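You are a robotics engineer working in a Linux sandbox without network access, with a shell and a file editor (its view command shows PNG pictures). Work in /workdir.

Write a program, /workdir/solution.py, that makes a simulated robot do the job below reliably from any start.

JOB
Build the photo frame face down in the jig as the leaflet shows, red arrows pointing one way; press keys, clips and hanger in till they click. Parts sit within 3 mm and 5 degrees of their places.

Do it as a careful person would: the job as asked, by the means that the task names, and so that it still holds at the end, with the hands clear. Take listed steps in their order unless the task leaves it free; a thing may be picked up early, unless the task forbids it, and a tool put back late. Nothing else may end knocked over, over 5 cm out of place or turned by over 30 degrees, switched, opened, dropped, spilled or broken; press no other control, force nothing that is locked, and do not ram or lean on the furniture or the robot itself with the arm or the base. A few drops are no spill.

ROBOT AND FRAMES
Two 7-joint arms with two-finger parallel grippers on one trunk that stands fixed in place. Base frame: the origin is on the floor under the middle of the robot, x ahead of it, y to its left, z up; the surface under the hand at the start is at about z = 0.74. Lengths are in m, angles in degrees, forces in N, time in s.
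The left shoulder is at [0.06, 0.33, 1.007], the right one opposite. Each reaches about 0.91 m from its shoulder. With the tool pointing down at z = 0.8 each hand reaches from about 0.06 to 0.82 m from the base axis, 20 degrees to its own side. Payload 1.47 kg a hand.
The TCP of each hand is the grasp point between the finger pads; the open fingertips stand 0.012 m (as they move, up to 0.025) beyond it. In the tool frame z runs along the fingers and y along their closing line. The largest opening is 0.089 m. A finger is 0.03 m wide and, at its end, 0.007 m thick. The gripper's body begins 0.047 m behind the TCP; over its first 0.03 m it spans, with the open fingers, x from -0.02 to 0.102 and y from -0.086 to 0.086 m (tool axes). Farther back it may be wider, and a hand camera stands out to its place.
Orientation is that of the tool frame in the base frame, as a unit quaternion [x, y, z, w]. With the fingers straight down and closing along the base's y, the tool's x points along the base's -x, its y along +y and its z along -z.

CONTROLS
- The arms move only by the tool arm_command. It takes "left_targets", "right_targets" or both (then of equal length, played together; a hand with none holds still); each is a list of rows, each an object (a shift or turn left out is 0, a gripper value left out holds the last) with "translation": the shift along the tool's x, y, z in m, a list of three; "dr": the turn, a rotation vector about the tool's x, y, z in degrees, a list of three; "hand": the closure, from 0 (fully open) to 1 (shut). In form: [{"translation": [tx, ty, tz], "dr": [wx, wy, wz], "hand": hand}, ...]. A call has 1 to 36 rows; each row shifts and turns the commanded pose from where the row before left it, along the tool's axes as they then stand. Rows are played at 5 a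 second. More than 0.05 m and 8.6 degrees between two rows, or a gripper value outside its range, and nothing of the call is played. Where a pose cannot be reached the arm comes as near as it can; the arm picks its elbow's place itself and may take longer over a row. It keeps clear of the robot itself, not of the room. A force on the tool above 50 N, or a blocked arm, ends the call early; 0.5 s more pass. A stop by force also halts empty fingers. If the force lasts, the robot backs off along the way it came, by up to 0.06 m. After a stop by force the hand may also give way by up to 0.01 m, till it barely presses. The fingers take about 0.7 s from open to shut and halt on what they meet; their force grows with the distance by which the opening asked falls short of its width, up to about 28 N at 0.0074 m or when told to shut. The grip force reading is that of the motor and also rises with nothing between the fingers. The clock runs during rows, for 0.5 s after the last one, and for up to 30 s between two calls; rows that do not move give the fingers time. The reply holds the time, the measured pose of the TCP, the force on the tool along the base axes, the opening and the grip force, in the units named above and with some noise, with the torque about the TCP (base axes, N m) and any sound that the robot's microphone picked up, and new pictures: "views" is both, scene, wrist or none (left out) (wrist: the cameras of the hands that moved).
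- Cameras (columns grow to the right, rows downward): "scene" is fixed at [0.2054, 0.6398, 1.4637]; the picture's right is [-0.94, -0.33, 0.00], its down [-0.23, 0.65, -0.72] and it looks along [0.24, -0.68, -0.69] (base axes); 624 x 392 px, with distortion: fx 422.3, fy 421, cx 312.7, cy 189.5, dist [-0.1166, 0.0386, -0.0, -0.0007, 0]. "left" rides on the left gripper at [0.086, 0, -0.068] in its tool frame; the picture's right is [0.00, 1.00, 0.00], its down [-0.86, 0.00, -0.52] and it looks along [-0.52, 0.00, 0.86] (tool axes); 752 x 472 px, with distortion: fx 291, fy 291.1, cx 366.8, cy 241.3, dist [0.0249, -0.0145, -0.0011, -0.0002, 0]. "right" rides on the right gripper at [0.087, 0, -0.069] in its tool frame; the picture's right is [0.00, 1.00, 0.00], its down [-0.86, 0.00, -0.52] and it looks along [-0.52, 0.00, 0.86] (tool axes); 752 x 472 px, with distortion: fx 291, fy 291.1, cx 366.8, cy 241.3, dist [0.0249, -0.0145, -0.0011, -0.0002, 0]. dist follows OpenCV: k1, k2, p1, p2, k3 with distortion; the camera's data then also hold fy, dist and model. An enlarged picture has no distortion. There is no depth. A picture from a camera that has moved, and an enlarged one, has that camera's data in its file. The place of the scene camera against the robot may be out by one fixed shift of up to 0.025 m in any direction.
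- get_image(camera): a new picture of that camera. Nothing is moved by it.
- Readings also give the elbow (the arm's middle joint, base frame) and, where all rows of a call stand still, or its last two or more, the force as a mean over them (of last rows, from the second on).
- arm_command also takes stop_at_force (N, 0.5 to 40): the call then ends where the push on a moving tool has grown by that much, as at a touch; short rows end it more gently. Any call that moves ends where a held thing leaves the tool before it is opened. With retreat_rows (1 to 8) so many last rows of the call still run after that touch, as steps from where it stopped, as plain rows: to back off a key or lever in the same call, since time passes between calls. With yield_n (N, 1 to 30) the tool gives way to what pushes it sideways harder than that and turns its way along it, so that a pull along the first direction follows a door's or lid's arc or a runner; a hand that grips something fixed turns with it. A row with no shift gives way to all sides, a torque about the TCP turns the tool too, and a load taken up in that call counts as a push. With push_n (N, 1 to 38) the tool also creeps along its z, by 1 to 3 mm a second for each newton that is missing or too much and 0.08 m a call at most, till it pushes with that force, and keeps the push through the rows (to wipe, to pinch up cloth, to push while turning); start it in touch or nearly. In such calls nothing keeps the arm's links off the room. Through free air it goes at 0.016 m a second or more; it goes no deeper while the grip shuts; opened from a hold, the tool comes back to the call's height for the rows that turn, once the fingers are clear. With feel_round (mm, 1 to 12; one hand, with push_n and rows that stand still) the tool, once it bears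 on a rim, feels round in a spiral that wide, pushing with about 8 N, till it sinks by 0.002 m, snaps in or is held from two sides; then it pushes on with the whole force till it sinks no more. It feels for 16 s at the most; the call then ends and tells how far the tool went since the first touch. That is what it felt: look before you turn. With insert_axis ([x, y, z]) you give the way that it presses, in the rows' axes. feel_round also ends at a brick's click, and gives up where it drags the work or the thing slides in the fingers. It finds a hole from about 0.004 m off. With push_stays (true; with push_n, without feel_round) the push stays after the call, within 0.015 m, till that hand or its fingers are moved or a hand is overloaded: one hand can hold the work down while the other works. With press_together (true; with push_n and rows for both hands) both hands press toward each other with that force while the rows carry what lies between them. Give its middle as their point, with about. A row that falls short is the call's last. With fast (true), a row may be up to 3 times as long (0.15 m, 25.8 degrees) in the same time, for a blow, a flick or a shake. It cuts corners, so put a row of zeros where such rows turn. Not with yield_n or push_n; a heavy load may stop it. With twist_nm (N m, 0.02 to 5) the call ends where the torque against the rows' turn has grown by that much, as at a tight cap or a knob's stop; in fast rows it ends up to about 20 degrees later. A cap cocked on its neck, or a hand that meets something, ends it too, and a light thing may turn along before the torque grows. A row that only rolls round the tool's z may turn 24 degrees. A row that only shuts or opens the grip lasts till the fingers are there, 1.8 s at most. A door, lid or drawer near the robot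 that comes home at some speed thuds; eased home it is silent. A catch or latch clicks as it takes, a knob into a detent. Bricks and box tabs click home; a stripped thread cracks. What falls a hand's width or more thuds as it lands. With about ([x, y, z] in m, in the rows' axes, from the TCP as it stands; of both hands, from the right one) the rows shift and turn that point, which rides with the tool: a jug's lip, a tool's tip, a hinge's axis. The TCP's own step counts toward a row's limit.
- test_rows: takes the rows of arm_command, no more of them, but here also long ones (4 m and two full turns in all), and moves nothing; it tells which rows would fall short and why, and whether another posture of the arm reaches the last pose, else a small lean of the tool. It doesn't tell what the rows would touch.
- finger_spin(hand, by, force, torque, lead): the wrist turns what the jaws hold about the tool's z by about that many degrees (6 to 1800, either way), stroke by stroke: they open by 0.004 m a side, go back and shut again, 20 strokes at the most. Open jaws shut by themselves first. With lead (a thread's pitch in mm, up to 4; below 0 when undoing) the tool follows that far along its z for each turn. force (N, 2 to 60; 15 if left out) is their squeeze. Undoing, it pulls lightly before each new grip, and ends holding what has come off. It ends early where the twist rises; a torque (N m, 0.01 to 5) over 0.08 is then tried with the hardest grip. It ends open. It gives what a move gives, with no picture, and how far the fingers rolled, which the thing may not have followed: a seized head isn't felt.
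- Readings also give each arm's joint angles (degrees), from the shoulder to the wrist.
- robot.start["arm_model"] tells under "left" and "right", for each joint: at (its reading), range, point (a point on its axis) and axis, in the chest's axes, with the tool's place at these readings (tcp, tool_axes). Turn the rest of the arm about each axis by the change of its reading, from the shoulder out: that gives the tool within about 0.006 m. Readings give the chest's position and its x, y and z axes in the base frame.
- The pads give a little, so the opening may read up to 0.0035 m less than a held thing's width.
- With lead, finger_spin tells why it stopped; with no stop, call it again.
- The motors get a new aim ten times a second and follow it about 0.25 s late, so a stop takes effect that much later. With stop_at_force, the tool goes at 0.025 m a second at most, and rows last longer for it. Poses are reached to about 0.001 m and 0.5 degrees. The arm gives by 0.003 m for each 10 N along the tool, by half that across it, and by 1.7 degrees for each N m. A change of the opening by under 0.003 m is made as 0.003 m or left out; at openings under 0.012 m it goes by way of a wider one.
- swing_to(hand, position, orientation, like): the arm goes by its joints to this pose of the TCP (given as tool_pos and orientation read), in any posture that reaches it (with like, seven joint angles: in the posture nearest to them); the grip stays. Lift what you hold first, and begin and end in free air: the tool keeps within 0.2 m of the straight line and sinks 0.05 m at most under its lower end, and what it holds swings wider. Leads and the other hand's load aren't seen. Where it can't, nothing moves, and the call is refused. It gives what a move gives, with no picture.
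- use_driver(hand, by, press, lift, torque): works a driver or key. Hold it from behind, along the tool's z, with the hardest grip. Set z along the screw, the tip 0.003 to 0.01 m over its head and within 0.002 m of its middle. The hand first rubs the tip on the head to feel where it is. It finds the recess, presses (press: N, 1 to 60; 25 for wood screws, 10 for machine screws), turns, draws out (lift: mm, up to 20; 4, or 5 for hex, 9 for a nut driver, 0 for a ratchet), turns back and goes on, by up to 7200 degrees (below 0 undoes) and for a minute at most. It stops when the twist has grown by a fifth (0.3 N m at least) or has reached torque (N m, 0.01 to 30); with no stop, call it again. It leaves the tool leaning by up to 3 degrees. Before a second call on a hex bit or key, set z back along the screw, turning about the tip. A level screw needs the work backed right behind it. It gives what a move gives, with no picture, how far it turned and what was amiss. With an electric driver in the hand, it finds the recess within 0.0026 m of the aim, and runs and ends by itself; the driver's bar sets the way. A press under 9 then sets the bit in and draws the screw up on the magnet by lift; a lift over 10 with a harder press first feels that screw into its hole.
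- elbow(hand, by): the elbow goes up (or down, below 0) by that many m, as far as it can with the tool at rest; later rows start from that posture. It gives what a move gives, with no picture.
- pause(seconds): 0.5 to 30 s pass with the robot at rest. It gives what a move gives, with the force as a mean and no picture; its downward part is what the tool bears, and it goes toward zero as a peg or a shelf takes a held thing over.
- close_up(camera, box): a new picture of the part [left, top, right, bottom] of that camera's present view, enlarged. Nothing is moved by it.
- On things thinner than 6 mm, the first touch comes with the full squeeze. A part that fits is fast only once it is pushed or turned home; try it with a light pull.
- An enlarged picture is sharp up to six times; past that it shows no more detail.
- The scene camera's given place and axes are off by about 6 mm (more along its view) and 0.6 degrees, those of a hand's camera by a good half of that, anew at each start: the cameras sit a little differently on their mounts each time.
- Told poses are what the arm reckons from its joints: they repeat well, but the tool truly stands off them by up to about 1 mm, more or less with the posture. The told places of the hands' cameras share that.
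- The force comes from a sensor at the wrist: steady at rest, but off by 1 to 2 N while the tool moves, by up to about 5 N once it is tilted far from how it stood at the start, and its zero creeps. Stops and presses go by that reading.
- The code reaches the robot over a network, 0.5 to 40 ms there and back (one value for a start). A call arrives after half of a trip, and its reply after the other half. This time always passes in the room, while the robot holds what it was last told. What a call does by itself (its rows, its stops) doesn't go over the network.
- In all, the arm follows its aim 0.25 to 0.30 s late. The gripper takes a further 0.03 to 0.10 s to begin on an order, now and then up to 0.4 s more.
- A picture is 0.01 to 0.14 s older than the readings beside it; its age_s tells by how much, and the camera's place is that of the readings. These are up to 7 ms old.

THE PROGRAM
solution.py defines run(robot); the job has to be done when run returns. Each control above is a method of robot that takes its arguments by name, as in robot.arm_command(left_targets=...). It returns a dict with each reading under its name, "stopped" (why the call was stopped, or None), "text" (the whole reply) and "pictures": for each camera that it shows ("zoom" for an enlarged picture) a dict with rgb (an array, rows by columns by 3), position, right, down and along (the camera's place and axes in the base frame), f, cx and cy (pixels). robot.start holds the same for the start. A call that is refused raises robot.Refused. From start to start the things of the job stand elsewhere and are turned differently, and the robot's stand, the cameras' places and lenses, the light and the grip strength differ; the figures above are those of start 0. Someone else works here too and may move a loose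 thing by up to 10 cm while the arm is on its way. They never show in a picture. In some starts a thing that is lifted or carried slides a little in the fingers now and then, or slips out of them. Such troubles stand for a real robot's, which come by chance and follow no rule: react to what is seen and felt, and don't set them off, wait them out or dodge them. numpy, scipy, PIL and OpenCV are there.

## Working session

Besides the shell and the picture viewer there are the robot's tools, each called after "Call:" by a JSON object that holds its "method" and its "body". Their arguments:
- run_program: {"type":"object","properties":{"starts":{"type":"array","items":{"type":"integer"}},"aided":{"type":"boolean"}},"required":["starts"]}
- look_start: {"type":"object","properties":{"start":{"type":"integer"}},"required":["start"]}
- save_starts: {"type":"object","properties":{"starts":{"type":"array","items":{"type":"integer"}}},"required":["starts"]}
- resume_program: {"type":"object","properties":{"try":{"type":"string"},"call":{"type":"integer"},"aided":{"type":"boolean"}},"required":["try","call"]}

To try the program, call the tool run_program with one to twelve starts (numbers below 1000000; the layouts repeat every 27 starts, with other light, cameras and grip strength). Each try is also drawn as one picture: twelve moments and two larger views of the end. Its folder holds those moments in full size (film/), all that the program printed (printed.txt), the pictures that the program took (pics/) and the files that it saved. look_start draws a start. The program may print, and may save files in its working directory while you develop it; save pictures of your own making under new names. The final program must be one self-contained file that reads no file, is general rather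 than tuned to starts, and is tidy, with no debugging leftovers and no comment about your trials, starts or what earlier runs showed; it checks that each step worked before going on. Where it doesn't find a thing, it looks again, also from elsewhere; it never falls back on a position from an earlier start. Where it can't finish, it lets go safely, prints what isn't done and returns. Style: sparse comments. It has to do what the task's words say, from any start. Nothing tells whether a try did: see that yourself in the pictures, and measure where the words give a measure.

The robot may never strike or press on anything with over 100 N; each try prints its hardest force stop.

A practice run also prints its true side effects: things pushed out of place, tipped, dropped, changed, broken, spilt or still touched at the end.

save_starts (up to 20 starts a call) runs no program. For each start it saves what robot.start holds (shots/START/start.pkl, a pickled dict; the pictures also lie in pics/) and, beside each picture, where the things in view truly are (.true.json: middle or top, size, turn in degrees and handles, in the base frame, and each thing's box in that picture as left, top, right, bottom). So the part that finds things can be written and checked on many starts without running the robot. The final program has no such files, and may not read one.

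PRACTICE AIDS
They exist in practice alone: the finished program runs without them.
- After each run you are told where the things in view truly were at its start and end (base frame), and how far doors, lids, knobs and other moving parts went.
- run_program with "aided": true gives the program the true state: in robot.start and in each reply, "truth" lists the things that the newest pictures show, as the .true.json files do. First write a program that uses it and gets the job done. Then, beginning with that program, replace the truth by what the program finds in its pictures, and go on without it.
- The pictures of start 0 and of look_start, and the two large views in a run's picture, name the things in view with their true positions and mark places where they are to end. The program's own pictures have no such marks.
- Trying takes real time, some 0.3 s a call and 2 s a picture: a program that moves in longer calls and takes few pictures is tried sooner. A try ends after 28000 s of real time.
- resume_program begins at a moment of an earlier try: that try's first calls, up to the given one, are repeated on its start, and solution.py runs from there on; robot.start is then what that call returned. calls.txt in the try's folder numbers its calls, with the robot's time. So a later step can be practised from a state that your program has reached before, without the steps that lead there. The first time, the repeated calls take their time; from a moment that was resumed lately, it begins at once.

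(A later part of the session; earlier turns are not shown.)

Call:
{"method": "run_program", "body": {"starts": [162,163,164,166,168,169,170,173,178,182,185,188]}}

```text
start 162: the program ran to its end; ended at 1735 s after 1042 calls; force stops 0; side effects: none; picture: runs/030_start162/film.png
truly, at the start (base frame, m): short frame rail middle [0.555, 0.155, 0.759], turned 0.0 degrees; long frame rail middle [0.555, 0.083, 0.759], turned 0.0 degrees; short frame rail middle [0.555, 0.227, 0.759], turned 0.0 degrees; long frame rail middle [0.555, 0.299, 0.759], turned 0.0 degrees; small glass pane middle [0.63, -0.297, 0.775], turned 0.0 degrees; mounted photo middle [0.5, -0.297, 0.775], turned 0.0 degrees; photo back middle [0.57, -0.452, 0.776], turned -90.0 degrees; bow tie key middle [0.511, 0.342, 0.755], turned -149.0 degrees; back clip middle [0.334, 0.028, 0.745], turned 136.0 degrees; bow tie key middle [0.377, 0.052, 0.755], turned 134.0 degrees; back clip middle [0.334, -0.396, 0.745], turned -170.0 degrees; bow tie key middle [0.379, 0.261, 0.755], turned -180.0 degrees; back clip middle [0.426, -0.48, 0.754], turned 168.0 degrees; bow tie key middle [0.407, 0.323, 0.755], turned -90.0 degrees; back clip middle [0.485, -0.458, 0.754], turned -148.0 degrees; toothed brass hanger middle [0.663, -0.413, 0.754], turned 42.0 degrees
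truly, at the end (base frame, m): short frame rail middle [0.635, -0.083, 0.768], turned -90.0 degrees; long frame rail middle [0.547, -0.147, 0.768], turned -180.0 degrees; short frame rail middle [0.458, -0.083, 0.768], turned 90.0 degrees; long frame rail middle [0.546, -0.019, 0.768], turned 0.0 degrees; small glass pane middle [0.547, -0.084, 0.771], turned 90.0 degrees; mounted photo middle [0.546, -0.083, 0.773], turned -90.0 degrees; photo back middle [0.546, -0.083, 0.776], turned -90.0 degrees; bow tie key middle [0.455, -0.016, 0.772], turned 90.0 degrees; back clip middle [0.546, -0.137, 0.78], turned -180.0 degrees; bow tie key middle [0.638, -0.15, 0.772], turned 90.0 degrees; back clip middle [0.546, -0.029, 0.78], turned 0.0 degrees; bow tie key middle [0.638, -0.016, 0.772], turned 0.0 degrees; back clip middle [0.468, -0.083, 0.78], turned 90.0 degrees; bow tie key middle [0.455, -0.15, 0.772], turned -1.0 degrees; back clip middle [0.625, -0.083, 0.78], turned -90.0 degrees; toothed brass hanger middle [0.596, -0.083, 0.779], turned 90.0 degrees
The frame is built.
calls 1042 pics 142 t 1735 cpu 53 real 2452

start 163: the program ran to its end; ended at 2234 s after 1298 calls; force stops 0; side effects: none; picture: runs/030_start163/film.png
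truly, at the start (base frame, m): short frame rail middle [0.505, 0.205, 0.759], turned 0.0 degrees; long frame rail middle [0.295, 0.081, 0.75], turned 90.0 degrees; short frame rail middle [0.505, 0.277, 0.759], turned 0.0 degrees; long frame rail middle [0.505, 0.349, 0.759], turned 0.0 degrees; small glass pane middle [0.58, -0.247, 0.775], turned 0.0 degrees; mounted photo middle [0.45, -0.247, 0.775], turned 0.0 degrees; photo back middle [0.52, -0.402, 0.776], turned -90.0 degrees; bow tie key middle [0.396, 0.255, 0.755], turned -106.0 degrees; back clip middle [0.292, -0.157, 0.745], turned -178.0 degrees; bow tie key middle [0.347, 0.412, 0.746], turned 49.0 degrees; back clip middle [0.614, -0.419, 0.754], turned 125.0 degrees; bow tie key middle [0.328, 0.291, 0.755], turned 20.0 degrees; back clip middle [0.608, -0.393, 0.754], turned -77.0 degrees; bow tie key middle [0.594, 0.395, 0.755], turned -54.0 degrees; back clip middle [0.574, -0.16, 0.754], turned 130.0 degrees; toothed brass hanger middle [0.513, -0.48, 0.748], turned 124.0 degrees
truly, at the end (base frame, m): short frame rail middle [0.584, -0.032, 0.768], turned -90.0 degrees; long frame rail middle [0.495, -0.097, 0.768], turned -180.0 degrees; short frame rail middle [0.405, -0.032, 0.768], turned 90.0 degrees; long frame rail middle [0.494, 0.032, 0.768], turned 0.0 degrees; small glass pane middle [0.495, -0.033, 0.771], turned -90.0 degrees; mounted photo middle [0.495, -0.031, 0.773], turned -90.0 degrees; photo back middle [0.495, -0.031, 0.776], turned -90.0 degrees; bow tie key middle [0.587, -0.099, 0.772], turned 90.0 degrees; back clip middle [0.494, 0.022, 0.78], turned 1.0 degrees; bow tie key middle [0.402, 0.035, 0.772], turned 91.0 degrees; back clip middle [0.415, -0.032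, 0.78], turned 90.0 degrees; bow tie key middle [0.403, -0.1, 0.772], turned 179.0 degrees; back clip middle [0.574, -0.032, 0.78], turned -90.0 degrees; bow tie key middle [0.586, 0.035, 0.772], turned 180.0 degrees; back clip middle [0.495, -0.087, 0.78], turned -180.0 degrees; toothed brass hanger middle [0.545, -0.031, 0.779], turned -89.0 degrees
Looking again: the fingers did not close on the clip.
Looking again: the clip slipped out.
Looking again: the hanger has slid in the fingers.
The frame is built.
calls 1298 pics 198 t 2234 cpu 192 real 3063

start 164: the program ran to its end; ended at 2235 s after 1275 calls; force stops 0; side effects: none; picture: runs/030_start164/film.png
truly, at the start (base frame, m): short frame rail middle [0.455, 0.155, 0.759], turned 0.0 degrees; long frame rail middle [0.455, 0.083, 0.759], turned 0.0 degrees; short frame rail middle [0.52, 0.218, 0.759], turned 173.0 degrees; long frame rail middle [0.412, 0.364, 0.759], turned 130.0 degrees; small glass pane middle [0.53, -0.297, 0.775], turned 0.0 degrees; mounted photo middle [0.4, -0.297, 0.775], turned 0.0 degrees; photo back middle [0.47, -0.452, 0.776], turned -90.0 degrees; bow tie key middle [0.336, 0.136, 0.755], turned -129.0 degrees; back clip middle [0.258, -0.034, 0.746], turned -180.0 degrees; bow tie key middle [0.267, 0.36, 0.745], turned -9.0 degrees; back clip middle [0.37, -0.451, 0.754], turned -58.0 degrees; bow tie key middle [0.253, 0.267, 0.746], turned 113.0 degrees; back clip middle [0.434, -0.208, 0.754], turned -96.0 degrees; bow tie key middle [0.337, 0.238, 0.755], turned 15.0 degrees; back clip middle [0.301, -0.452, 0.764], turned 20.0 degrees; toothed brass hanger middle [0.247, -0.205, 0.744], turned -125.0 degrees
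truly, at the end (base frame, m): short frame rail middle [0.533, -0.081, 0.768], turned -90.0 degrees; long frame rail middle [0.444, -0.146, 0.768], turned -180.0 degrees; short frame rail middle [0.355, -0.083, 0.768], turned 90.0 degrees; long frame rail middle [0.444, -0.018, 0.768], turned 0.0 degrees; small glass pane middle [0.444, -0.083, 0.771], turned 90.0 degrees; mounted photo middle [0.444, -0.081, 0.773], turned -90.0 degrees; photo back middle [0.443, -0.081, 0.776], turned -90.0 degrees; bow tie key middle [0.536, -0.148, 0.772], turned -89.0 degrees; back clip middle [0.444, -0.028, 0.78], turned 1.0 degrees; bow tie key middle [0.352, -0.016, 0.772], turned 90.0 degrees; back clip middle [0.523, -0.081, 0.78], turned -90.0 degrees; bow tie key middle [0.352, -0.149, 0.772], turned 180.0 degrees; back clip middle [0.444, -0.136, 0.78], turned -180.0 degrees; bow tie key middle [0.536, -0.014, 0.772], turned 2.0 degrees; back clip middle [0.365, -0.083, 0.78], turned 90.0 degrees; toothed brass hanger middle [0.493, -0.081, 0.779], turned 90.0 degrees
Looking again: the fingers did not close on the key.
The frame is built.
calls 1275 pics 194 t 2236 cpu 155 real 2976

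start 166: the program ran to its end; ended at 2312 s after 1313 calls; force stops 0; side effects: none; picture: runs/030_start166/film.png
truly, at the start (base frame, m): short frame rail middle [0.655, 0.255, 0.759], turned 0.0 degrees; long frame rail middle [0.655, 0.183, 0.759], turned 0.0 degrees; short frame rail middle [0.615, 0.322, 0.759], turned 11.0 degrees; long frame rail middle [0.548, 0.433, 0.759], turned -172.0 degrees; small glass pane middle [0.73, -0.197, 0.775], turned 0.0 degrees; mounted photo middle [0.6, -0.197, 0.775], turned 0.0 degrees; photo back middle [0.67, -0.352, 0.776], turned -90.0 degrees; bow tie key middle [0.453, 0.13, 0.745], turned -77.0 degrees; back clip middle [0.538, -0.306, 0.754], turned -25.0 degrees; bow tie key middle [0.48, 0.191, 0.755], turned 60.0 degrees; back clip middle [0.453, 0.016, 0.745], turned -65.0 degrees; bow tie key middle [0.518, 0.254, 0.755], turned 127.0 degrees; back clip middle [0.561, -0.398, 0.754], turned -63.0 degrees; bow tie key middle [0.765, 0.236, 0.755], turned -144.0 degrees; back clip middle [0.453, -0.072, 0.748], turned 166.0 degrees; toothed brass hanger middle [0.667, -0.234, 0.754], turned 76.0 degrees
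truly, at the end (base frame, m): short frame rail middle [0.735, 0.017, 0.768], turned -90.0 degrees; long frame rail middle [0.645, 0.081, 0.768], turned 0.0 degrees; short frame rail middle [0.556, 0.017, 0.768], turned 90.0 degrees; long frame rail middle [0.645, -0.047, 0.768], turned -180.0 degrees; small glass pane middle [0.646, 0.018, 0.771], turned 90.0 degrees; mounted photo middle [0.646, 0.016, 0.773], turned -90.0 degrees; photo back middle [0.645, 0.016, 0.776], turned -90.0 degrees; bow tie key middle [0.553, -0.05, 0.772], turned -1.0 degrees; back clip middle [0.725, 0.017, 0.78], turned -90.0 degrees; bow tie key middle [0.738, -0.05, 0.772], turned 90.0 degrees; back clip middle [0.645, 0.071, 0.78], turned 0.0 degrees; bow tie key middle [0.737, 0.084, 0.772], turned -179.0 degrees; back clip middle [0.566, 0.017, 0.78], turned 90.0 degrees; bow tie key middle [0.553, 0.084, 0.772], turned -90.0 degrees; back clip middle [0.645, -0.037, 0.78], turned 180.0 degrees; toothed brass hanger middle [0.695, 0.016, 0.779], turned 90.0 degrees
Looking again: the fingers met something on their way.
Looking again: the key was the wrong way up.
The frame is built.
calls 1312 pics 191 t 2312 cpu 142 real 3184

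start 168: the program ran to its end; ended at 1756 s after 1013 calls; force stops 0; side effects: none; picture: runs/030_start168/film.png
truly, at the start (base frame, m): short frame rail middle [0.455, 0.105, 0.759], turned 0.0 degrees; long frame rail middle [0.455, 0.033, 0.759], turned 0.0 degrees; short frame rail middle [0.455, 0.177, 0.759], turned 0.0 degrees; long frame rail middle [0.444, 0.278, 0.759], turned 173.0 degrees; small glass pane middle [0.53, -0.347, 0.775], turned 0.0 degrees; mounted photo middle [0.4, -0.347, 0.775], turned 0.0 degrees; photo back middle [0.47, -0.502, 0.776], turned -90.0 degrees; bow tie key middle [0.35, 0.116, 0.755], turned 180.0 degrees; back clip middle [0.248, -0.511, 0.745], turned -169.0 degrees; bow tie key middle [0.281, 0.202, 0.755], turned -25.0 degrees; back clip middle [0.559, -0.461, 0.754], turned -63.0 degrees; bow tie key middle [0.266, -0.069, 0.755], turned 144.0 degrees; back clip middle [0.231, -0.3, 0.745], turned 128.0 degrees; bow tie key middle [0.253, 0.113, 0.746], turned 31.0 degrees; back clip middle [0.275, -0.458, 0.754], turned 24.0 degrees; toothed brass hanger middle [0.336, -0.493, 0.754], turned -70.0 degrees
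truly, at the end (base frame, m): short frame rail middle [0.535, -0.132, 0.768], turned -90.0 degrees; long frame rail middle [0.445, -0.197, 0.768], turned -180.0 degrees; short frame rail middle [0.356, -0.133, 0.768], turned 90.0 degrees; long frame rail middle [0.445, -0.068, 0.768], turned 0.0 degrees; small glass pane middle [0.445, -0.132, 0.771], turned -90.0 degrees; mounted photo middle [0.445, -0.133, 0.773], turned -90.0 degrees; photo back middle [0.446, -0.133, 0.776], turned -90.0 degrees; bow tie key middle [0.537, -0.065, 0.772], turned -178.0 degrees; back clip middle [0.366, -0.133, 0.78], turned 90.0 degrees; bow tie key middle [0.353, -0.2, 0.772], turned -2.0 degrees; back clip middle [0.445, -0.078, 0.78], turned 0.0 degrees; bow tie key middle [0.538, -0.199, 0.772], turned -90.0 degrees; back clip middle [0.445, -0.187, 0.78], turned -180.0 degrees; bow tie key middle [0.353, -0.066, 0.772], turned 91.0 degrees; back clip middle [0.525, -0.132, 0.78], turned -90.0 degrees; toothed brass hanger middle [0.496, -0.133, 0.779], turned 90.0 degrees
The frame is built.
calls 1013 pics 138 t 1756 cpu 63 real 2372

start 169: the program ran to its end; ended at 2388 s after 1367 calls; force stops 0; side effects: none; picture: runs/030_start169/film.png
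truly, at the start (base frame, m): short frame rail middle [0.655, 0.255, 0.759], turned 0.0 degrees; long frame rail middle [0.606, 0.186, 0.759], turned 1.0 degrees; short frame rail middle [0.676, 0.325, 0.759], turned 9.0 degrees; long frame rail middle [0.655, 0.399, 0.759], turned 0.0 degrees; small glass pane middle [0.73, -0.197, 0.775], turned 0.0 degrees; mounted photo middle [0.6, -0.197, 0.775], turned 0.0 degrees; photo back middle [0.67, -0.352, 0.776], turned -90.0 degrees; bow tie key middle [0.472, 0.358, 0.755], turned 13.0 degrees; back clip middle [0.762, -0.316, 0.754], turned 54.0 degrees; bow tie key middle [0.569, 0.462, 0.745], turned -178.0 degrees; back clip middle [0.664, -0.105, 0.754], turned 76.0 degrees; bow tie key middle [0.472, 0.166, 0.755], turned -19.0 degrees; back clip middle [0.56, -0.312, 0.754], turned 57.0 degrees; bow tie key middle [0.542, 0.318, 0.755], turned 138.0 degrees; back clip middle [0.433, -0.409, 0.745], turned 173.0 degrees; toothed brass hanger middle [0.487, -0.417, 0.752], turned 87.0 degrees
truly, at the end (base frame, m): short frame rail middle [0.735, 0.019, 0.768], turned -90.0 degrees; long frame rail middle [0.645, 0.082, 0.768], turned 0.0 degrees; short frame rail middle [0.556, 0.018, 0.768], turned 90.0 degrees; long frame rail middle [0.646, -0.046, 0.768], turned -180.0 degrees; small glass pane middle [0.645, 0.019, 0.771], turned 90.0 degrees; mounted photo middle [0.646, 0.018, 0.773], turned -90.0 degrees; photo back middle [0.646, 0.018, 0.776], turned -90.0 degrees; back clip middle [0.725, 0.019, 0.78], turned -90.0 degrees; bow tie key middle [0.553, 0.085, 0.772], turned 90.0 degrees; back clip middle [0.646, -0.036, 0.78], turned -180.0 degrees; bow tie key middle [0.738, -0.048, 0.772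], turned -90.0 degrees; back clip middle [0.645, 0.072, 0.78], turned 0.0 degrees; bow tie key middle [0.737, 0.086, 0.772], turned -179.0 degrees; back clip middle [0.566, 0.018, 0.78], turned 90.0 degrees; toothed brass hanger middle [0.696, 0.018, 0.779], turned 89.0 degrees; keepsake button middle [0.483, 0.538, 0.75], turned -90.0 degrees
Looking again: the long rail does not go in.
Looking again: the key was the wrong way up.
The frame is built.
calls 1363 pics 191 t 2388 cpu 115 real 3330

start 170: the program ran to its end; ended at 2472 s after 1377 calls; force stops 0; side effects: none; picture: runs/030_start170/film.png
truly, at the start (base frame, m): short frame rail middle [0.455, 0.105, 0.759], turned 0.0 degrees; long frame rail middle [0.352, 0.038, 0.759], turned 176.0 degrees; short frame rail middle [0.339, 0.172, 0.759], turned 5.0 degrees; long frame rail middle [0.455, 0.249, 0.759], turned 0.0 degrees; small glass pane middle [0.53, -0.347, 0.775], turned 0.0 degrees; mounted photo middle [0.4, -0.347, 0.775], turned 0.0 degrees; photo back middle [0.47, -0.502, 0.776], turned -90.0 degrees; bow tie key middle [0.25, 0.238, 0.745], turned 76.0 degrees; back clip middle [0.285, -0.067, 0.754], turned -15.0 degrees; bow tie key middle [0.495, 0.31, 0.746], turned 57.0 degrees; back clip middle [0.235, -0.52, 0.745], turned 104.0 degrees; bow tie key middle [0.338, 0.112, 0.755], turned -28.0 degrees; back clip middle [0.247, -0.369, 0.748], turned 156.0 degrees; bow tie key middle [0.503, 0.206, 0.755], turned -88.0 degrees; back clip middle [0.272, -0.158, 0.754], turned 28.0 degrees; toothed brass hanger middle [0.414, -0.577, 0.744], turned -180.0 degrees
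truly, at the end (base frame, m): short frame rail middle [0.535, -0.133, 0.768], turned -90.0 degrees; long frame rail middle [0.446, -0.197, 0.768], turned 180.0 degrees; short frame rail middle [0.356, -0.133, 0.768], turned 90.0 degrees; long frame rail middle [0.446, -0.069, 0.768], turned 0.0 degrees; small glass pane middle [0.445, -0.133, 0.771], turned -90.0 degrees; mounted photo middle [0.445, -0.133, 0.773], turned -90.0 degrees; photo back middle [0.445, -0.134, 0.776], turned -90.0 degrees; bow tie key middle [0.354, -0.2, 0.772], turned 0.0 degrees; back clip middle [0.446, -0.079, 0.78], turned 0.0 degrees; bow tie key middle [0.353, -0.066, 0.772], turned 90.0 degrees; back clip middle [0.366, -0.133, 0.78], turned 91.0 degrees; bow tie key middle [0.538, -0.066, 0.772], turned 0.0 degrees; back clip middle [0.446, -0.187, 0.78], turned -180.0 degrees; bow tie key middle [0.538, -0.2, 0.772], turned -90.0 degrees; back clip middle [0.525, -0.133, 0.78], turned -90.0 degrees; toothed brass hanger middle [0.495, -0.134, 0.779], turned 90.0 degrees
Looking again: the fingers did not close on the key.
Looking again: the key was the wrong way up.
The frame is built.
calls 1377 pics 187 t 2472 cpu 185 real 3359

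start 173: the program ran to its end; ended at 1988 s after 1137 calls; force stops 0; side effects: none; picture: runs/030_start173/film.png
truly, at the start (base frame, m): short frame rail middle [0.505, 0.205, 0.759], turned 0.0 degrees; long frame rail middle [0.505, 0.133, 0.759], turned 0.0 degrees; short frame rail middle [0.505, 0.277, 0.759], turned 0.0 degrees; long frame rail middle [0.505, 0.349, 0.759], turned 0.0 degrees; small glass pane middle [0.58, -0.247, 0.775], turned 0.0 degrees; mounted photo middle [0.45, -0.247, 0.775], turned 0.0 degrees; photo back middle [0.52, -0.402, 0.776], turned -90.0 degrees; bow tie key middle [0.499, 0.412, 0.746], turned 76.0 degrees; back clip middle [0.304, -0.379, 0.745], turned -162.0 degrees; bow tie key middle [0.395, 0.262, 0.755], turned -167.0 degrees; back clip middle [0.287, -0.213, 0.745], turned 72.0 degrees; bow tie key middle [0.316, -0.017, 0.755], turned 48.0 degrees; back clip middle [0.409, -0.363, 0.754], turned 94.0 degrees; bow tie key middle [0.337, 0.337, 0.755], turned -83.0 degrees; back clip middle [0.567, -0.492, 0.745], turned 56.0 degrees; toothed brass hanger middle [0.465, -0.479, 0.745], turned 13.0 degrees
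truly, at the end (base frame, m): short frame rail middle [0.583, -0.033, 0.768], turned -90.0 degrees; long frame rail middle [0.495, 0.031, 0.768], turned 0.0 degrees; short frame rail middle [0.405, -0.033, 0.768], turned 90.0 degrees; long frame rail middle [0.494, -0.097, 0.768], turned 180.0 degrees; small glass pane middle [0.494, -0.034, 0.771], turned 90.0 degrees; mounted photo middle [0.494, -0.033, 0.773], turned -90.0 degrees; photo back middle [0.494, -0.034, 0.776], turned -90.0 degrees; bow tie key middle [0.402, 0.034, 0.772], turned 89.0 degrees; back clip middle [0.573, -0.033, 0.78], turned -90.0 degrees; bow tie key middle [0.587, 0.034, 0.772], turned -179.0 degrees; back clip middle [0.494, -0.087, 0.78], turned -180.0 degrees; bow tie key middle [0.586, -0.1, 0.772], turned 90.0 degrees; back clip middle [0.494, 0.021, 0.78], turned 0.0 degrees; back clip middle [0.415, -0.033, 0.78], turned 90.0 degrees; toothed brass hanger middle [0.544, -0.034, 0.779], turned 89.0 degrees; keepsake button middle [0.333, 0.488, 0.75], turned -90.0 degrees
Looking again: the fingers met something on their way.
The frame is built.
calls 1135 pics 161 t 1988 cpu 85 real 2712

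start 178: the program ran to its end; ended at 2859 s after 1634 calls; force stops 0; side effects: none; picture: runs/030_start178/film.png
truly, at the start (base frame, m): short frame rail middle [0.605, 0.205, 0.759], turned 0.0 degrees; long frame rail middle [0.605, 0.133, 0.759], turned 0.0 degrees; short frame rail middle [0.605, 0.277, 0.759], turned 0.0 degrees; long frame rail middle [0.657, 0.407, 0.759], turned -142.0 degrees; small glass pane middle [0.68, -0.247, 0.775], turned 0.0 degrees; mounted photo middle [0.55, -0.247, 0.775], turned 0.0 degrees; photo back middle [0.62, -0.402, 0.776], turned -90.0 degrees; bow tie key middle [0.496, 0.383, 0.755], turned 102.0 degrees; back clip middle [0.42, -0.203, 0.754], turned -2.0 degrees; bow tie key middle [0.452, 0.349, 0.755], turned -176.0 degrees; back clip middle [0.42, -0.345, 0.754], turned 5.0 degrees; bow tie key middle [0.452, 0.103, 0.755], turned -134.0 degrees; back clip middle [0.781, -0.323, 0.745], turned 89.0 degrees; bow tie key middle [0.534, 0.091, 0.755], turned -2.0 degrees; back clip middle [0.762, -0.188, 0.745], turned -97.0 degrees; toothed brass hanger middle [0.465, -0.152, 0.753], turned -29.0 degrees
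truly, at the end (base frame, m): short frame rail middle [0.685, -0.033, 0.768], turned -90.0 degrees; long frame rail middle [0.596, -0.097, 0.768], turned 180.0 degrees; short frame rail middle [0.507, -0.033, 0.768], turned 90.0 degrees; long frame rail middle [0.596, 0.031, 0.768], turned 0.0 degrees; mounted photo middle [0.596, -0.034, 0.773], turned -90.0 degrees; photo back middle [0.596, -0.033, 0.776], turned -90.0 degrees; bow tie key middle [0.504, -0.1, 0.772], turned 1.0 degrees; back clip middle [0.596, -0.087, 0.78], turned 180.0 degrees; bow tie key middle [0.504, 0.034, 0.772], turned -90.0 degrees; back clip middle [0.517, -0.033, 0.78], turned 90.0 degrees; bow tie key middle [0.688, 0.035, 0.772], turned -180.0 degrees; back clip middle [0.675, -0.033, 0.78], turned -90.0 degrees; bow tie key middle [0.688, -0.1, 0.772], turned 90.0 degrees; back clip middle [0.596, 0.021, 0.78], turned 0.0 degrees; toothed brass hanger middle [0.646, -0.033, 0.779], turned -90.0 degrees; keepsake button middle [0.433, 0.488, 0.75], turned -90.0 degrees
Looking again: the short rail slipped out.
Looking again: the key slipped out.
Looking again: the key was the wrong way up.
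Looking again: the clip does not go in.
Looking again: the clip slipped out.
The frame is built.
calls 1632 pics 218 t 2859 cpu 156 real 4139

start 182: the program ran to its end; ended at 2279 s after 1298 calls; force stops 0; side effects: none; picture: runs/030_start182/film.png
truly, at the start (base frame, m): short frame rail middle [0.405, 0.205, 0.759], turned 0.0 degrees; long frame rail middle [0.405, 0.133, 0.759], turned 0.0 degrees; short frame rail middle [0.405, 0.277, 0.759], turned 0.0 degrees; long frame rail middle [0.475, 0.364, 0.759], turned -164.0 degrees; small glass pane middle [0.48, -0.247, 0.775], turned 0.0 degrees; mounted photo middle [0.35, -0.247, 0.775], turned 0.0 degrees; photo back middle [0.42, -0.402, 0.776], turned -90.0 degrees; bow tie key middle [0.32, 0.346, 0.755], turned -63.0 degrees; back clip middle [0.341, -0.472, 0.748], turned -92.0 degrees; bow tie key middle [0.189, 0.177, 0.745], turned -144.0 degrees; back clip middle [0.204, -0.068, 0.745], turned -58.0 degrees; bow tie key middle [0.296, 0.275, 0.755], turned -120.0 degrees; back clip middle [0.179, -0.433, 0.745], turned 69.0 degrees; bow tie key middle [0.444, 0.092, 0.755], turned -178.0 degrees; back clip middle [0.291, -0.399, 0.754], turned -143.0 degrees; toothed brass hanger middle [0.255, -0.412, 0.761], turned -90.0 degrees
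truly, at the end (base frame, m): short frame rail middle [0.485, -0.032, 0.768], turned -90.0 degrees; long frame rail middle [0.396, -0.096, 0.768], turned 180.0 degrees; short frame rail middle [0.307, -0.032, 0.768], turned 90.0 degrees; long frame rail middle [0.396, 0.032, 0.768], turned 0.0 degrees; small glass pane middle [0.395, -0.032, 0.771], turned 90.0 degrees; mounted photo middle [0.396, -0.031, 0.773], turned -90.0 degrees; photo back middle [0.395, -0.032, 0.776], turned -90.0 degrees; bow tie key middle [0.304, -0.099, 0.772], turned 0.0 degrees; back clip middle [0.396, -0.086, 0.78], turned -180.0 degrees; bow tie key middle [0.304, 0.035, 0.772], turned 91.0 degrees; back clip middle [0.396, 0.022, 0.78], turned 0.0 degrees; bow tie key middle [0.488, 0.035, 0.772], turned 180.0 degrees; back clip middle [0.317, -0.032, 0.78], turned 90.0 degrees; back clip middle [0.475, -0.032, 0.78], turned -90.0 degrees; toothed brass hanger middle [0.445, -0.032, 0.779], turned 90.0 degrees; keepsake button middle [0.233, 0.488, 0.75], turned -90.0 degrees
Looking again: the key was the wrong way up.
The frame is built.
calls 1298 pics 178 t 2279 cpu 111 real 3067

start 185: the program ran to its end; ended at 1054 s after 568 calls; force stops 0; side effects: none; picture: runs/030_start185/film.png
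truly, at the start (base frame, m): short frame rail middle [0.455, 0.155, 0.759], turned 0.0 degrees; long frame rail middle [0.245, 0.013, 0.75], turned 90.0 degrees; short frame rail middle [0.501, 0.226, 0.759], turned 16.0 degrees; long frame rail middle [0.455, 0.299, 0.759], turned 0.0 degrees; small glass pane middle [0.53, -0.297, 0.775], turned 0.0 degrees; mounted photo middle [0.4, -0.297, 0.775], turned 0.0 degrees; photo back middle [0.47, -0.452, 0.776], turned -90.0 degrees; bow tie key middle [0.255, 0.288, 0.746], turned -69.0 degrees; back clip middle [0.618, -0.354, 0.745], turned -157.0 degrees; bow tie key middle [0.394, 0.07, 0.755], turned -149.0 degrees; back clip middle [0.323, -0.373, 0.761], turned 101.0 degrees; bow tie key middle [0.583, 0.102, 0.755], turned 16.0 degrees; back clip middle [0.47, -0.267, 0.754], turned -151.0 degrees; bow tie key middle [0.456, 0.092, 0.755], turned -91.0 degrees; back clip middle [0.554, -0.39, 0.754], turned -101.0 degrees; toothed brass hanger middle [0.374, -0.399, 0.754], turned -53.0 degrees
truly, at the end (base frame, m): short frame rail middle [0.535, -0.082, 0.768], turned -90.0 degrees; long frame rail middle [0.446, -0.146, 0.768], turned 180.0 degrees; short frame rail middle [0.353, -0.081, 0.771], turned 91.0 degrees; small glass pane middle [0.53, -0.297, 0.775], turned 0.0 degrees; mounted photo middle [0.4, -0.297, 0.775], turned 0.0 degrees; photo back middle [0.47, -0.452, 0.776], turned -90.0 degrees; bow tie key middle [0.255, 0.288, 0.746], turned -69.0 degrees; back clip middle [0.618, -0.354, 0.745], turned -157.0 degrees; bow tie key middle [0.394, 0.07, 0.755], turned -149.0 degrees; back clip middle [0.322, -0.374, 0.76], turned 100.0 degrees; back clip middle [0.47, -0.267, 0.754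], turned -151.0 degrees; bow tie key middle [0.456, 0.092, 0.755], turned -91.0 degrees; back clip middle [0.554, -0.39, 0.754], turned -101.0 degrees; toothed brass hanger middle [0.374, -0.399, 0.754], turned -53.0 degrees; keepsake plate middle [0.283, 0.538, 0.75], turned -90.0 degrees; keepsake button middle [0.283, 0.438, 0.75], turned -90.0 degrees
Looking again: the short rail slipped out.
Stopped: no short rail is to be seen.
Not done: short rail 4, key 1, key 2, key 3, key 4, glass, photo, back, clip 1, clip 2, clip 3, clip 4, hanger.
calls 563 pics 129 t 1054 cpu 139 real 1102

start 188: the program ran to its end; ended at 1876 s after 1105 calls; force stops 0; side effects: none; picture: runs/030_start188/film.png
truly, at the start (base frame, m): short frame rail middle [0.555, 0.155, 0.759], turned 0.0 degrees; long frame rail middle [0.555, 0.083, 0.759], turned 0.0 degrees; short frame rail middle [0.604, 0.246, 0.759], turned -162.0 degrees; long frame rail middle [0.508, 0.366, 0.755], turned 167.0 degrees; small glass pane middle [0.63, -0.297, 0.775], turned 0.0 degrees; mounted photo middle [0.5, -0.297, 0.775], turned 0.0 degrees; photo back middle [0.57, -0.452, 0.776], turned -90.0 degrees; bow tie key middle [0.381, 0.108, 0.755], turned -84.0 degrees; back clip middle [0.614, -0.209, 0.754], turned -71.0 degrees; bow tie key middle [0.495, 0.27, 0.755], turned 21.0 degrees; back clip middle [0.44, -0.268, 0.754], turned 162.0 degrees; bow tie key middle [0.354, 0.327, 0.746], turned 151.0 degrees; bow tie key middle [0.451, 0.253, 0.755], turned 98.0 degrees; back clip middle [0.376, -0.066, 0.754], turned -6.0 degrees; toothed brass hanger middle [0.353, -0.246, 0.744], turned 66.0 degrees; photo frame job board middle [0.53, -0.082, 0.757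], turned -90.0 degrees
truly, at the end (base frame, m): short frame rail middle [0.635, -0.082, 0.768], turned -90.0 degrees; long frame rail middle [0.545, -0.146, 0.768], turned 180.0 degrees; short frame rail middle [0.456, -0.082, 0.768], turned 90.0 degrees; long frame rail middle [0.545, -0.018, 0.768], turned 0.0 degrees; small glass pane middle [0.546, -0.083, 0.771], turned 90.0 degrees; mounted photo middle [0.546, -0.081, 0.773], turned -90.0 degrees; photo back middle [0.545, -0.082, 0.776], turned -90.0 degrees; bow tie key middle [0.638, -0.149, 0.772], turned -90.0 degrees; back clip middle [0.545, -0.136, 0.78], turned -180.0 degrees; bow tie key middle [0.637, -0.015, 0.772], turned 3.0 degrees; back clip middle [0.625, -0.082, 0.78], turned -90.0 degrees; bow tie key middle [0.453, -0.015, 0.772], turned 90.0 degrees; back clip middle [0.466, -0.082, 0.78], turned 90.0 degrees; bow tie key middle [0.453, -0.149, 0.772], turned 1.0 degrees; back clip middle [0.546, -0.028, 0.78], turned 1.0 degrees; toothed brass hanger middle [0.595, -0.082, 0.779], turned -89.0 degrees
The frame is built.
calls 1105 pics 154 t 1876 cpu 66 real 2588
```

```bash
cd /workdir && ls && ls runs | tail -15 && wc -l src/*.py
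```

```text
dev
pics
runs
shots
solution.py
src
src_ctx2
src_ctx3
src_ctx4
src_ctx5
src_ctx6
src_ctx7
start0
029_start158
029_start159
029_start160
030_start162
030_start163
030_start164
030_start166
030_start168
030_start169
030_start170
030_start173
030_start178
030_start182
030_start185
030_start188
   113 src/a_base.py
   258 src/b_vision.py
   561 src/c_arm.py
   146 src/d_parts.py
    87 src/e_grasp.py
   211 src/f_find.py
   264 src/g_bench.py
   252 src/h_hands.py
   551 src/i_build.py
  2443 total
```

```bash
cd /workdir && cat src/g_bench.py
```

```text
# ---------------------------------------------------------------- the bench, and looking at it

TABLE_TOP = 0.74
FALL = np.arange(40, -7, -1) * MM


class Part:
    def __init__(self, kind, T):
        self.kind, self.T, self.twins = kind, T, kind.twins
        self.tries, self.tumbled = 0, abs(T[2, 2]) < 0.99

    @property
    def centre(self):
        return apply(self.T, self.kind.middle)


class Bench:
    """room holds what is known to stand on the bench; air holds the wider bounds that free moves keep out of."""

    def __init__(self, robot):
        self.room, self.air = Boxes(), Boxes()
        self.arms = left, right = [Arm(robot, name, self.room, self.air) for name in ("left", "right")]
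        left.other, right.other = right, left
        self.air.put("bench", pose(None, EZ * TABLE_TOP), [block((150, 1500), (-1500, 1500), (-200, 60))])
        self.J, self.jig_by, self.located, self.active = None, {}, False, left
        self.loose, self.home, self.dismissed, self.surveys = [], {}, [], []

    def park(self, arm):
        T = pose(downward(-arm.side * 60), [0.3, arm.side * 0.5, TABLE_TOP + 0.28])
        if norm(arm.T[:3, 3] - T[:3, 3]) > 0.02:
            arm.travel(T)

    def use(self, arm):
        """Clear the bench for this arm, and take the jig's place as this arm sees it."""
        self.park(arm.other)
        self.active, self.J = arm, self.jig_by.get(arm, self.J)
        if self.J is not None:
            self.room.put("ground", self.J, GROUND).put("fixtures", self.J, FIXTURES)
            for name, (kind, place) in self.home.items():
                self.room.put(name, self.J @ place, kind.boxes)

    def arms_for(self, P):
        return sorted(self.arms, key=lambda arm: norm(P - arm.shoulder) - 0.06 * (arm is self.active))

    def remember(self, kind, T):
        part = Part(kind, T)
        self.loose.append(part)
        self.room.put(part, T, kind.boxes)
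        return part

    def forget(self, part):
        self.loose.remove(part)
        self.room.drop(part)

    def known(self, kind):
        return [part for part in self.loose if part.kind is kind]

    def plausible(self, kind, T):
        """Could a part lie at T without being in something already known?"""
        sunk = self.room.distance(apply(T, kind.skin[::len(kind.skin) // 300])) < -0.0025
        return sunk.mean() < (0.15 if kind in SMALL else 0.05) and all(
            norm(apply(T, kind.middle) - part.centre) > 0.005 for part in self.loose)

    # ---- the jig

    def spot_jig(self):
        """Roughly, the poses of the jig and of the leaflet's foot."""
        for arm, x, y in ((self.arms[0], 0.53, -0.02), (self.arms[1], 0.45, -0.2), (self.arms[0], 0.45, 0.2)):
            self.use(arm)
            arm.travel(arm.eye_pose(np.array([x, y, TABLE_TOP]), -EZ, 0.46, -arm.side * 10, 31), gap=OPEN)
            arm.rest()
            view = arm.look()
            for T in flat_search(view, TABLE_TOP + 0.019, oblong(*JIG_PLATE), range(-90, 90, 3), warmth, 3, 0.004):
                for J in (T, T @ at(yaw=180)):
                    if shows_arrow(view, apply(J, EX * 0.119), 0.015):
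                        return raised(J, -0.01), leaflet_foot(view, raised(J, -0.01))
        raise Failed("the jig is not to be seen")

    def fence(self, foot):
        """Set the bounds for free moves; without the leaflet's foot, all the room behind the board is barred."""
        half = 300 if foot is None else 230
        stand = (self.J @ at(175, 0, -7) if foot is None else foot) @ pose(turn(EY, 25))
        for boxes in (self.room, self.air):
            boxes.put("leaflet", stand, [block((-6, 150), (-half, half), (0, 315))])
        self.air.put("bench", self.J, [block((-260, 900), (-1500, 1500), (-200, 30)), block(*JIG_PLATE, (0, 40)),
                                       block((430, 900), (-1500, 1500), (0, 1500)), block((190, 900), (540, 1500), (0, 300))])

    def calibrate(self, arm):
        for side in (60, 120, 0, 150):
            arm.travel(pose(downward(-arm.side * side), apply(self.J, [-0.03, 0, 0.075])), gap=OPEN)
            arm.rest(1)
            if arm.calibrate():
                return
        raise Failed(f"the {arm.name} camera does not see its fingers")

    def locate(self):
        """Find the jig with each hand's camera."""
        self.J, foot = self.spot_jig()
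        self.jig_by.clear()
        self.fence(foot)
        for arm in self.arms[::-1]:
            self.use(arm)
            if arm.true_mount is arm.mount:
                self.calibrate(arm)
            arm.travel(arm.eye_pose(apply(self.J, EX * 0.05), sight_from(180, 12), 0.3, 0, 10), gap=OPEN)
            arm.rest()
            views = [arm.look()]
            if any(arm.vantage(self.J[:3, 3], sight_from(arm.side * azimuth, tilt), 0.3)
                   for tilt in (35, 25) for azimuth in (130, 100, 70)):
                views.append(arm.look())
            for view in views:
                view.blockers.drop("fixtures")
            T = flat_search(views[0], self.J[2, 3] + 0.01, oblong(*JIG_PLATE), heading(self.J[:, 0]) + np.arange(-4, 5), warmth, 1, 0.002)[0]
            self.J, score = fit(JIG_EDGES, views, raised(T, -0.01), (3, 3, 3, 0.05, 0.05, 1), (3, 3, 2, 2, 2), within=1)
            if score < 0.6:
                raise Failed("the jig's corners are not to be seen")
            self.jig_by[arm] = self.J
            self.fence(foot)
        self.located = True

    # ---- views

    def close_views(self, P, span, distance, count, arm=None, facing=EZ):
        """Up to count views of the point P from well apart, all by one arm."""
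        around = P + np.vstack([arc(span / 6, count=6, span=(0, 300)) @ np.eye(2, 3), [0, 0, 0]])
        for looker in [arm] if arm else self.arms_for(P):
            if arm is None:
                self.use(looker)
            toward = heading(looker.shoulder - P)
            sights = [-EZ] + [sight_from(toward + a, tilt) for tilt in (35, 15, 50) for a in (45, -45, 0, 90, -90, 135, -135, 180)]
            blockers = looker.blockers()
            sights.sort(key=lambda sight: blockers.hide(P - sight * distance, around).sum() // 2 + 2 * (sight @ facing > -0.4))
            views, used = [], []
            for sight in sights:
                if len(views) < count and all(sight @ other < 0.89 for other in used) and looker.vantage(P, sight, distance):
                    used.append(sight)
                    views.append(looker.zoom(P, span))
            if len(views) > 1:
                return views
        return []

    def sweep(self, near, tilt):
        """Views that together show the whole bench, beginning round the point near."""
        x, y = np.meshgrid(np.arange(-215, 230, 20), np.arange(-500, 501, 20))
        cells = apply(self.J, np.column_stack([x.ravel(), y.ravel(), np.full(x.size, 4)]) * MM)
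        cells = cells[self.room.only("leaflet").distance(cells) > 0.01]
        P = near
        while len(cells):
            first = cells[norm(cells - near).argmin()]
            P = cells[norm(cells - first) < 0.2].mean(0) if P is None else P
            seen = norm(cells - first) < 0.03
            for arm in self.arms_for(P):
                self.use(arm)
                toward = heading(arm.shoulder - P) + 2 * tilt
                if any(arm.vantage(P, sight_from(toward, t), 0.34) for t in (abs(tilt), 15, 30)):
                    view = arm.zoom(P, 0.27)
                    margins = 14 * arc(1, count=4, span=(0, 270))
                    seen |= view.shows(view.project(cells)[:, None] + margins).all(1)
                    yield view
                    break
            cells, P = cells[~seen], None

    # ---- finding parts

    def landing(self, ray):
        """The point of the falling ray that is a small part's half height over the first top that it meets."""
        tops = self.room.without(*[part for part in self.loose if part.kind in (*SMALL, GLASS)])
        return ray[np.argmax(np.r_[tops.distance(ray[:-1] - EZ * 0.005) < 0, True])]

    def small_leads(self, view):
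        """Places in the view where a small part not yet known may lie: (score, point, shade)."""
        known = [part for part in self.loose if part.kind not in SHEETS] + [n for n, (k, _) in self.home.items() if k in SMALL]
        taken = cv2.dilate(view.mask(self.room.only(*known, "leaflet").corners()), disc(5))
        bars, leads = view.mask([apply(self.J, P) for P in BARS]), []
        for shade in ("dark", "brass"):
            for score, uv in spots(view, self.J[2, 3], shade):
                P = self.landing(np.array([view.on_level(uv, self.J[2, 3] + z) for z in FALL]))
                x, y, _ = apply(inv(self.J), P) / MM
                in_slot = min(norm(apply(self.J @ T, EZ * 0.008) - P) for _, T in KEY_PLACES) < 0.011
                if -228 < x < 300 and abs(y) < 560 and not sample(taken, uv):
                    doubtful = in_slot or x < -221 or y > 475 or sample(bars, uv)
                    leads.append((score * (0.3 if doubtful else 1) * (1.4 if shade == "brass" else 1), P, shade))
        return leads

    def inspect_small(self, P, shade):
        """Look closely at a place; remembers and gives the part that lies there, if any."""
        views = self.close_views(P, 0.048 if shade == "dark" else 0.075, 0.18, 3)
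        if not views:
            return None
        sighting, best = Sighting(views, P, shade), (None, 0, None)
        for resting in (True, False):
            for kind in SMALL:
                if kind.shade == shade:
                    best = best_of([best, (*sighting.best(kind, resting), kind)])
            if not 0.35 < best[1] < 0.8:
                break
        T, score, kind = best
        if score < 0.68 or not self.plausible(kind, T):
            self.dismissed.append(P)
            return None
        return self.remember(kind, T)

    def follow_up(self, leads, least, enough=lambda: False):
        """Inspect the leads that score at least so much, the best first; gives the others."""
        def weight(lead):
            return lead[0] * 0.5 ** sum(norm(lead[1] - P) < 0.012 for P in self.dismissed)
        rest, visited = [], []
        for lead in sorted(leads, key=weight, reverse=True):
            _, P, shade = lead
            if self.room.only(*self.loose).distance(P[None])[0] > 0.005 and all(norm(P - Q) > 0.01 for Q in visited):
                if weight(lead) < least or enough():
                    rest.append(lead)
                else:
                    visited.append(P)
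                    self.inspect_small(P, shade)
        return rest

    def inspect_flat(self, P, kinds, guess=None, again=True):
        """Look closely for rails or a sheet round P; once more, from over it, at one that is half seen."""
        views = self.close_views(P, 0.24 if kinds is RAILS else 0.2, 0.3, 2)
        if not views:
            return
        found = [] if guess is None else [(score, kinds[0], T) for T, score in [fit_flat(kinds[0], views, guess)]]
        if not found or found[0][0] < 0.75:
            found = flat_poses(views, kinds, self.J[2, 3])
        for score, kind, T in found:
            middle = apply(T, kind.middle)
            others = self.room.only(*self.loose, *[name for name, (k, _) in self.home.items() if k in kinds])
            if score < 0.6 or others.distance(middle[None])[0] < 0.002:
                continue
            if score < (0.88 if kind in RAILS else 0.75):
                if again and norm(middle - P) > 0.025:
                    self.inspect_flat(middle, kinds, again=False)
                return
            if kind in (PHOTO, BACK):
                mark = np.array([kind.arrow * MM, 0, kind.size[2]])
                T = next((S for S in (T, T @ at(yaw=180)) if any(shows_arrow(view, apply(S, mark), 0.006) for view in views)), None)
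            if T is not None and self.plausible(kind, T):
                self.remember(kind, T)
                again = False

    def gather(self, kind, count, near):
        """Look, round the point near first, till count loose parts of the kind are known or all is seen."""
        def enough():
            return len(self.known(kind)) >= count
        for tilt in (0, 25, -25):
            if enough() or (tilt and self.known(kind)):
                return
            weak, visited = [], []
            for view in self.sweep(near, tilt):
                if kind in SMALL:
                    weak += self.follow_up(self.small_leads(view), 0.28)
                    self.surveys.append(view)
                else:
                    kinds = RAILS if kind in RAILS else (kind,)
                    for score, k, T in flat_poses([view], kinds, self.J[2, 3]):
                        P = apply(T, k.middle)
                        new = self.room.without("ground", "fixtures").distance(P[None])[0] > 0.004 and all(norm(P - Q) > 0.04 for Q in visited)
                        if score > 0.6 and new and not enough():
                            visited.append(P)
                            self.inspect_flat(P, kinds)
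                if enough():
                    return
            self.follow_up([lead for lead in weak if lead[2] == kind.shade], 0.08, enough)
```

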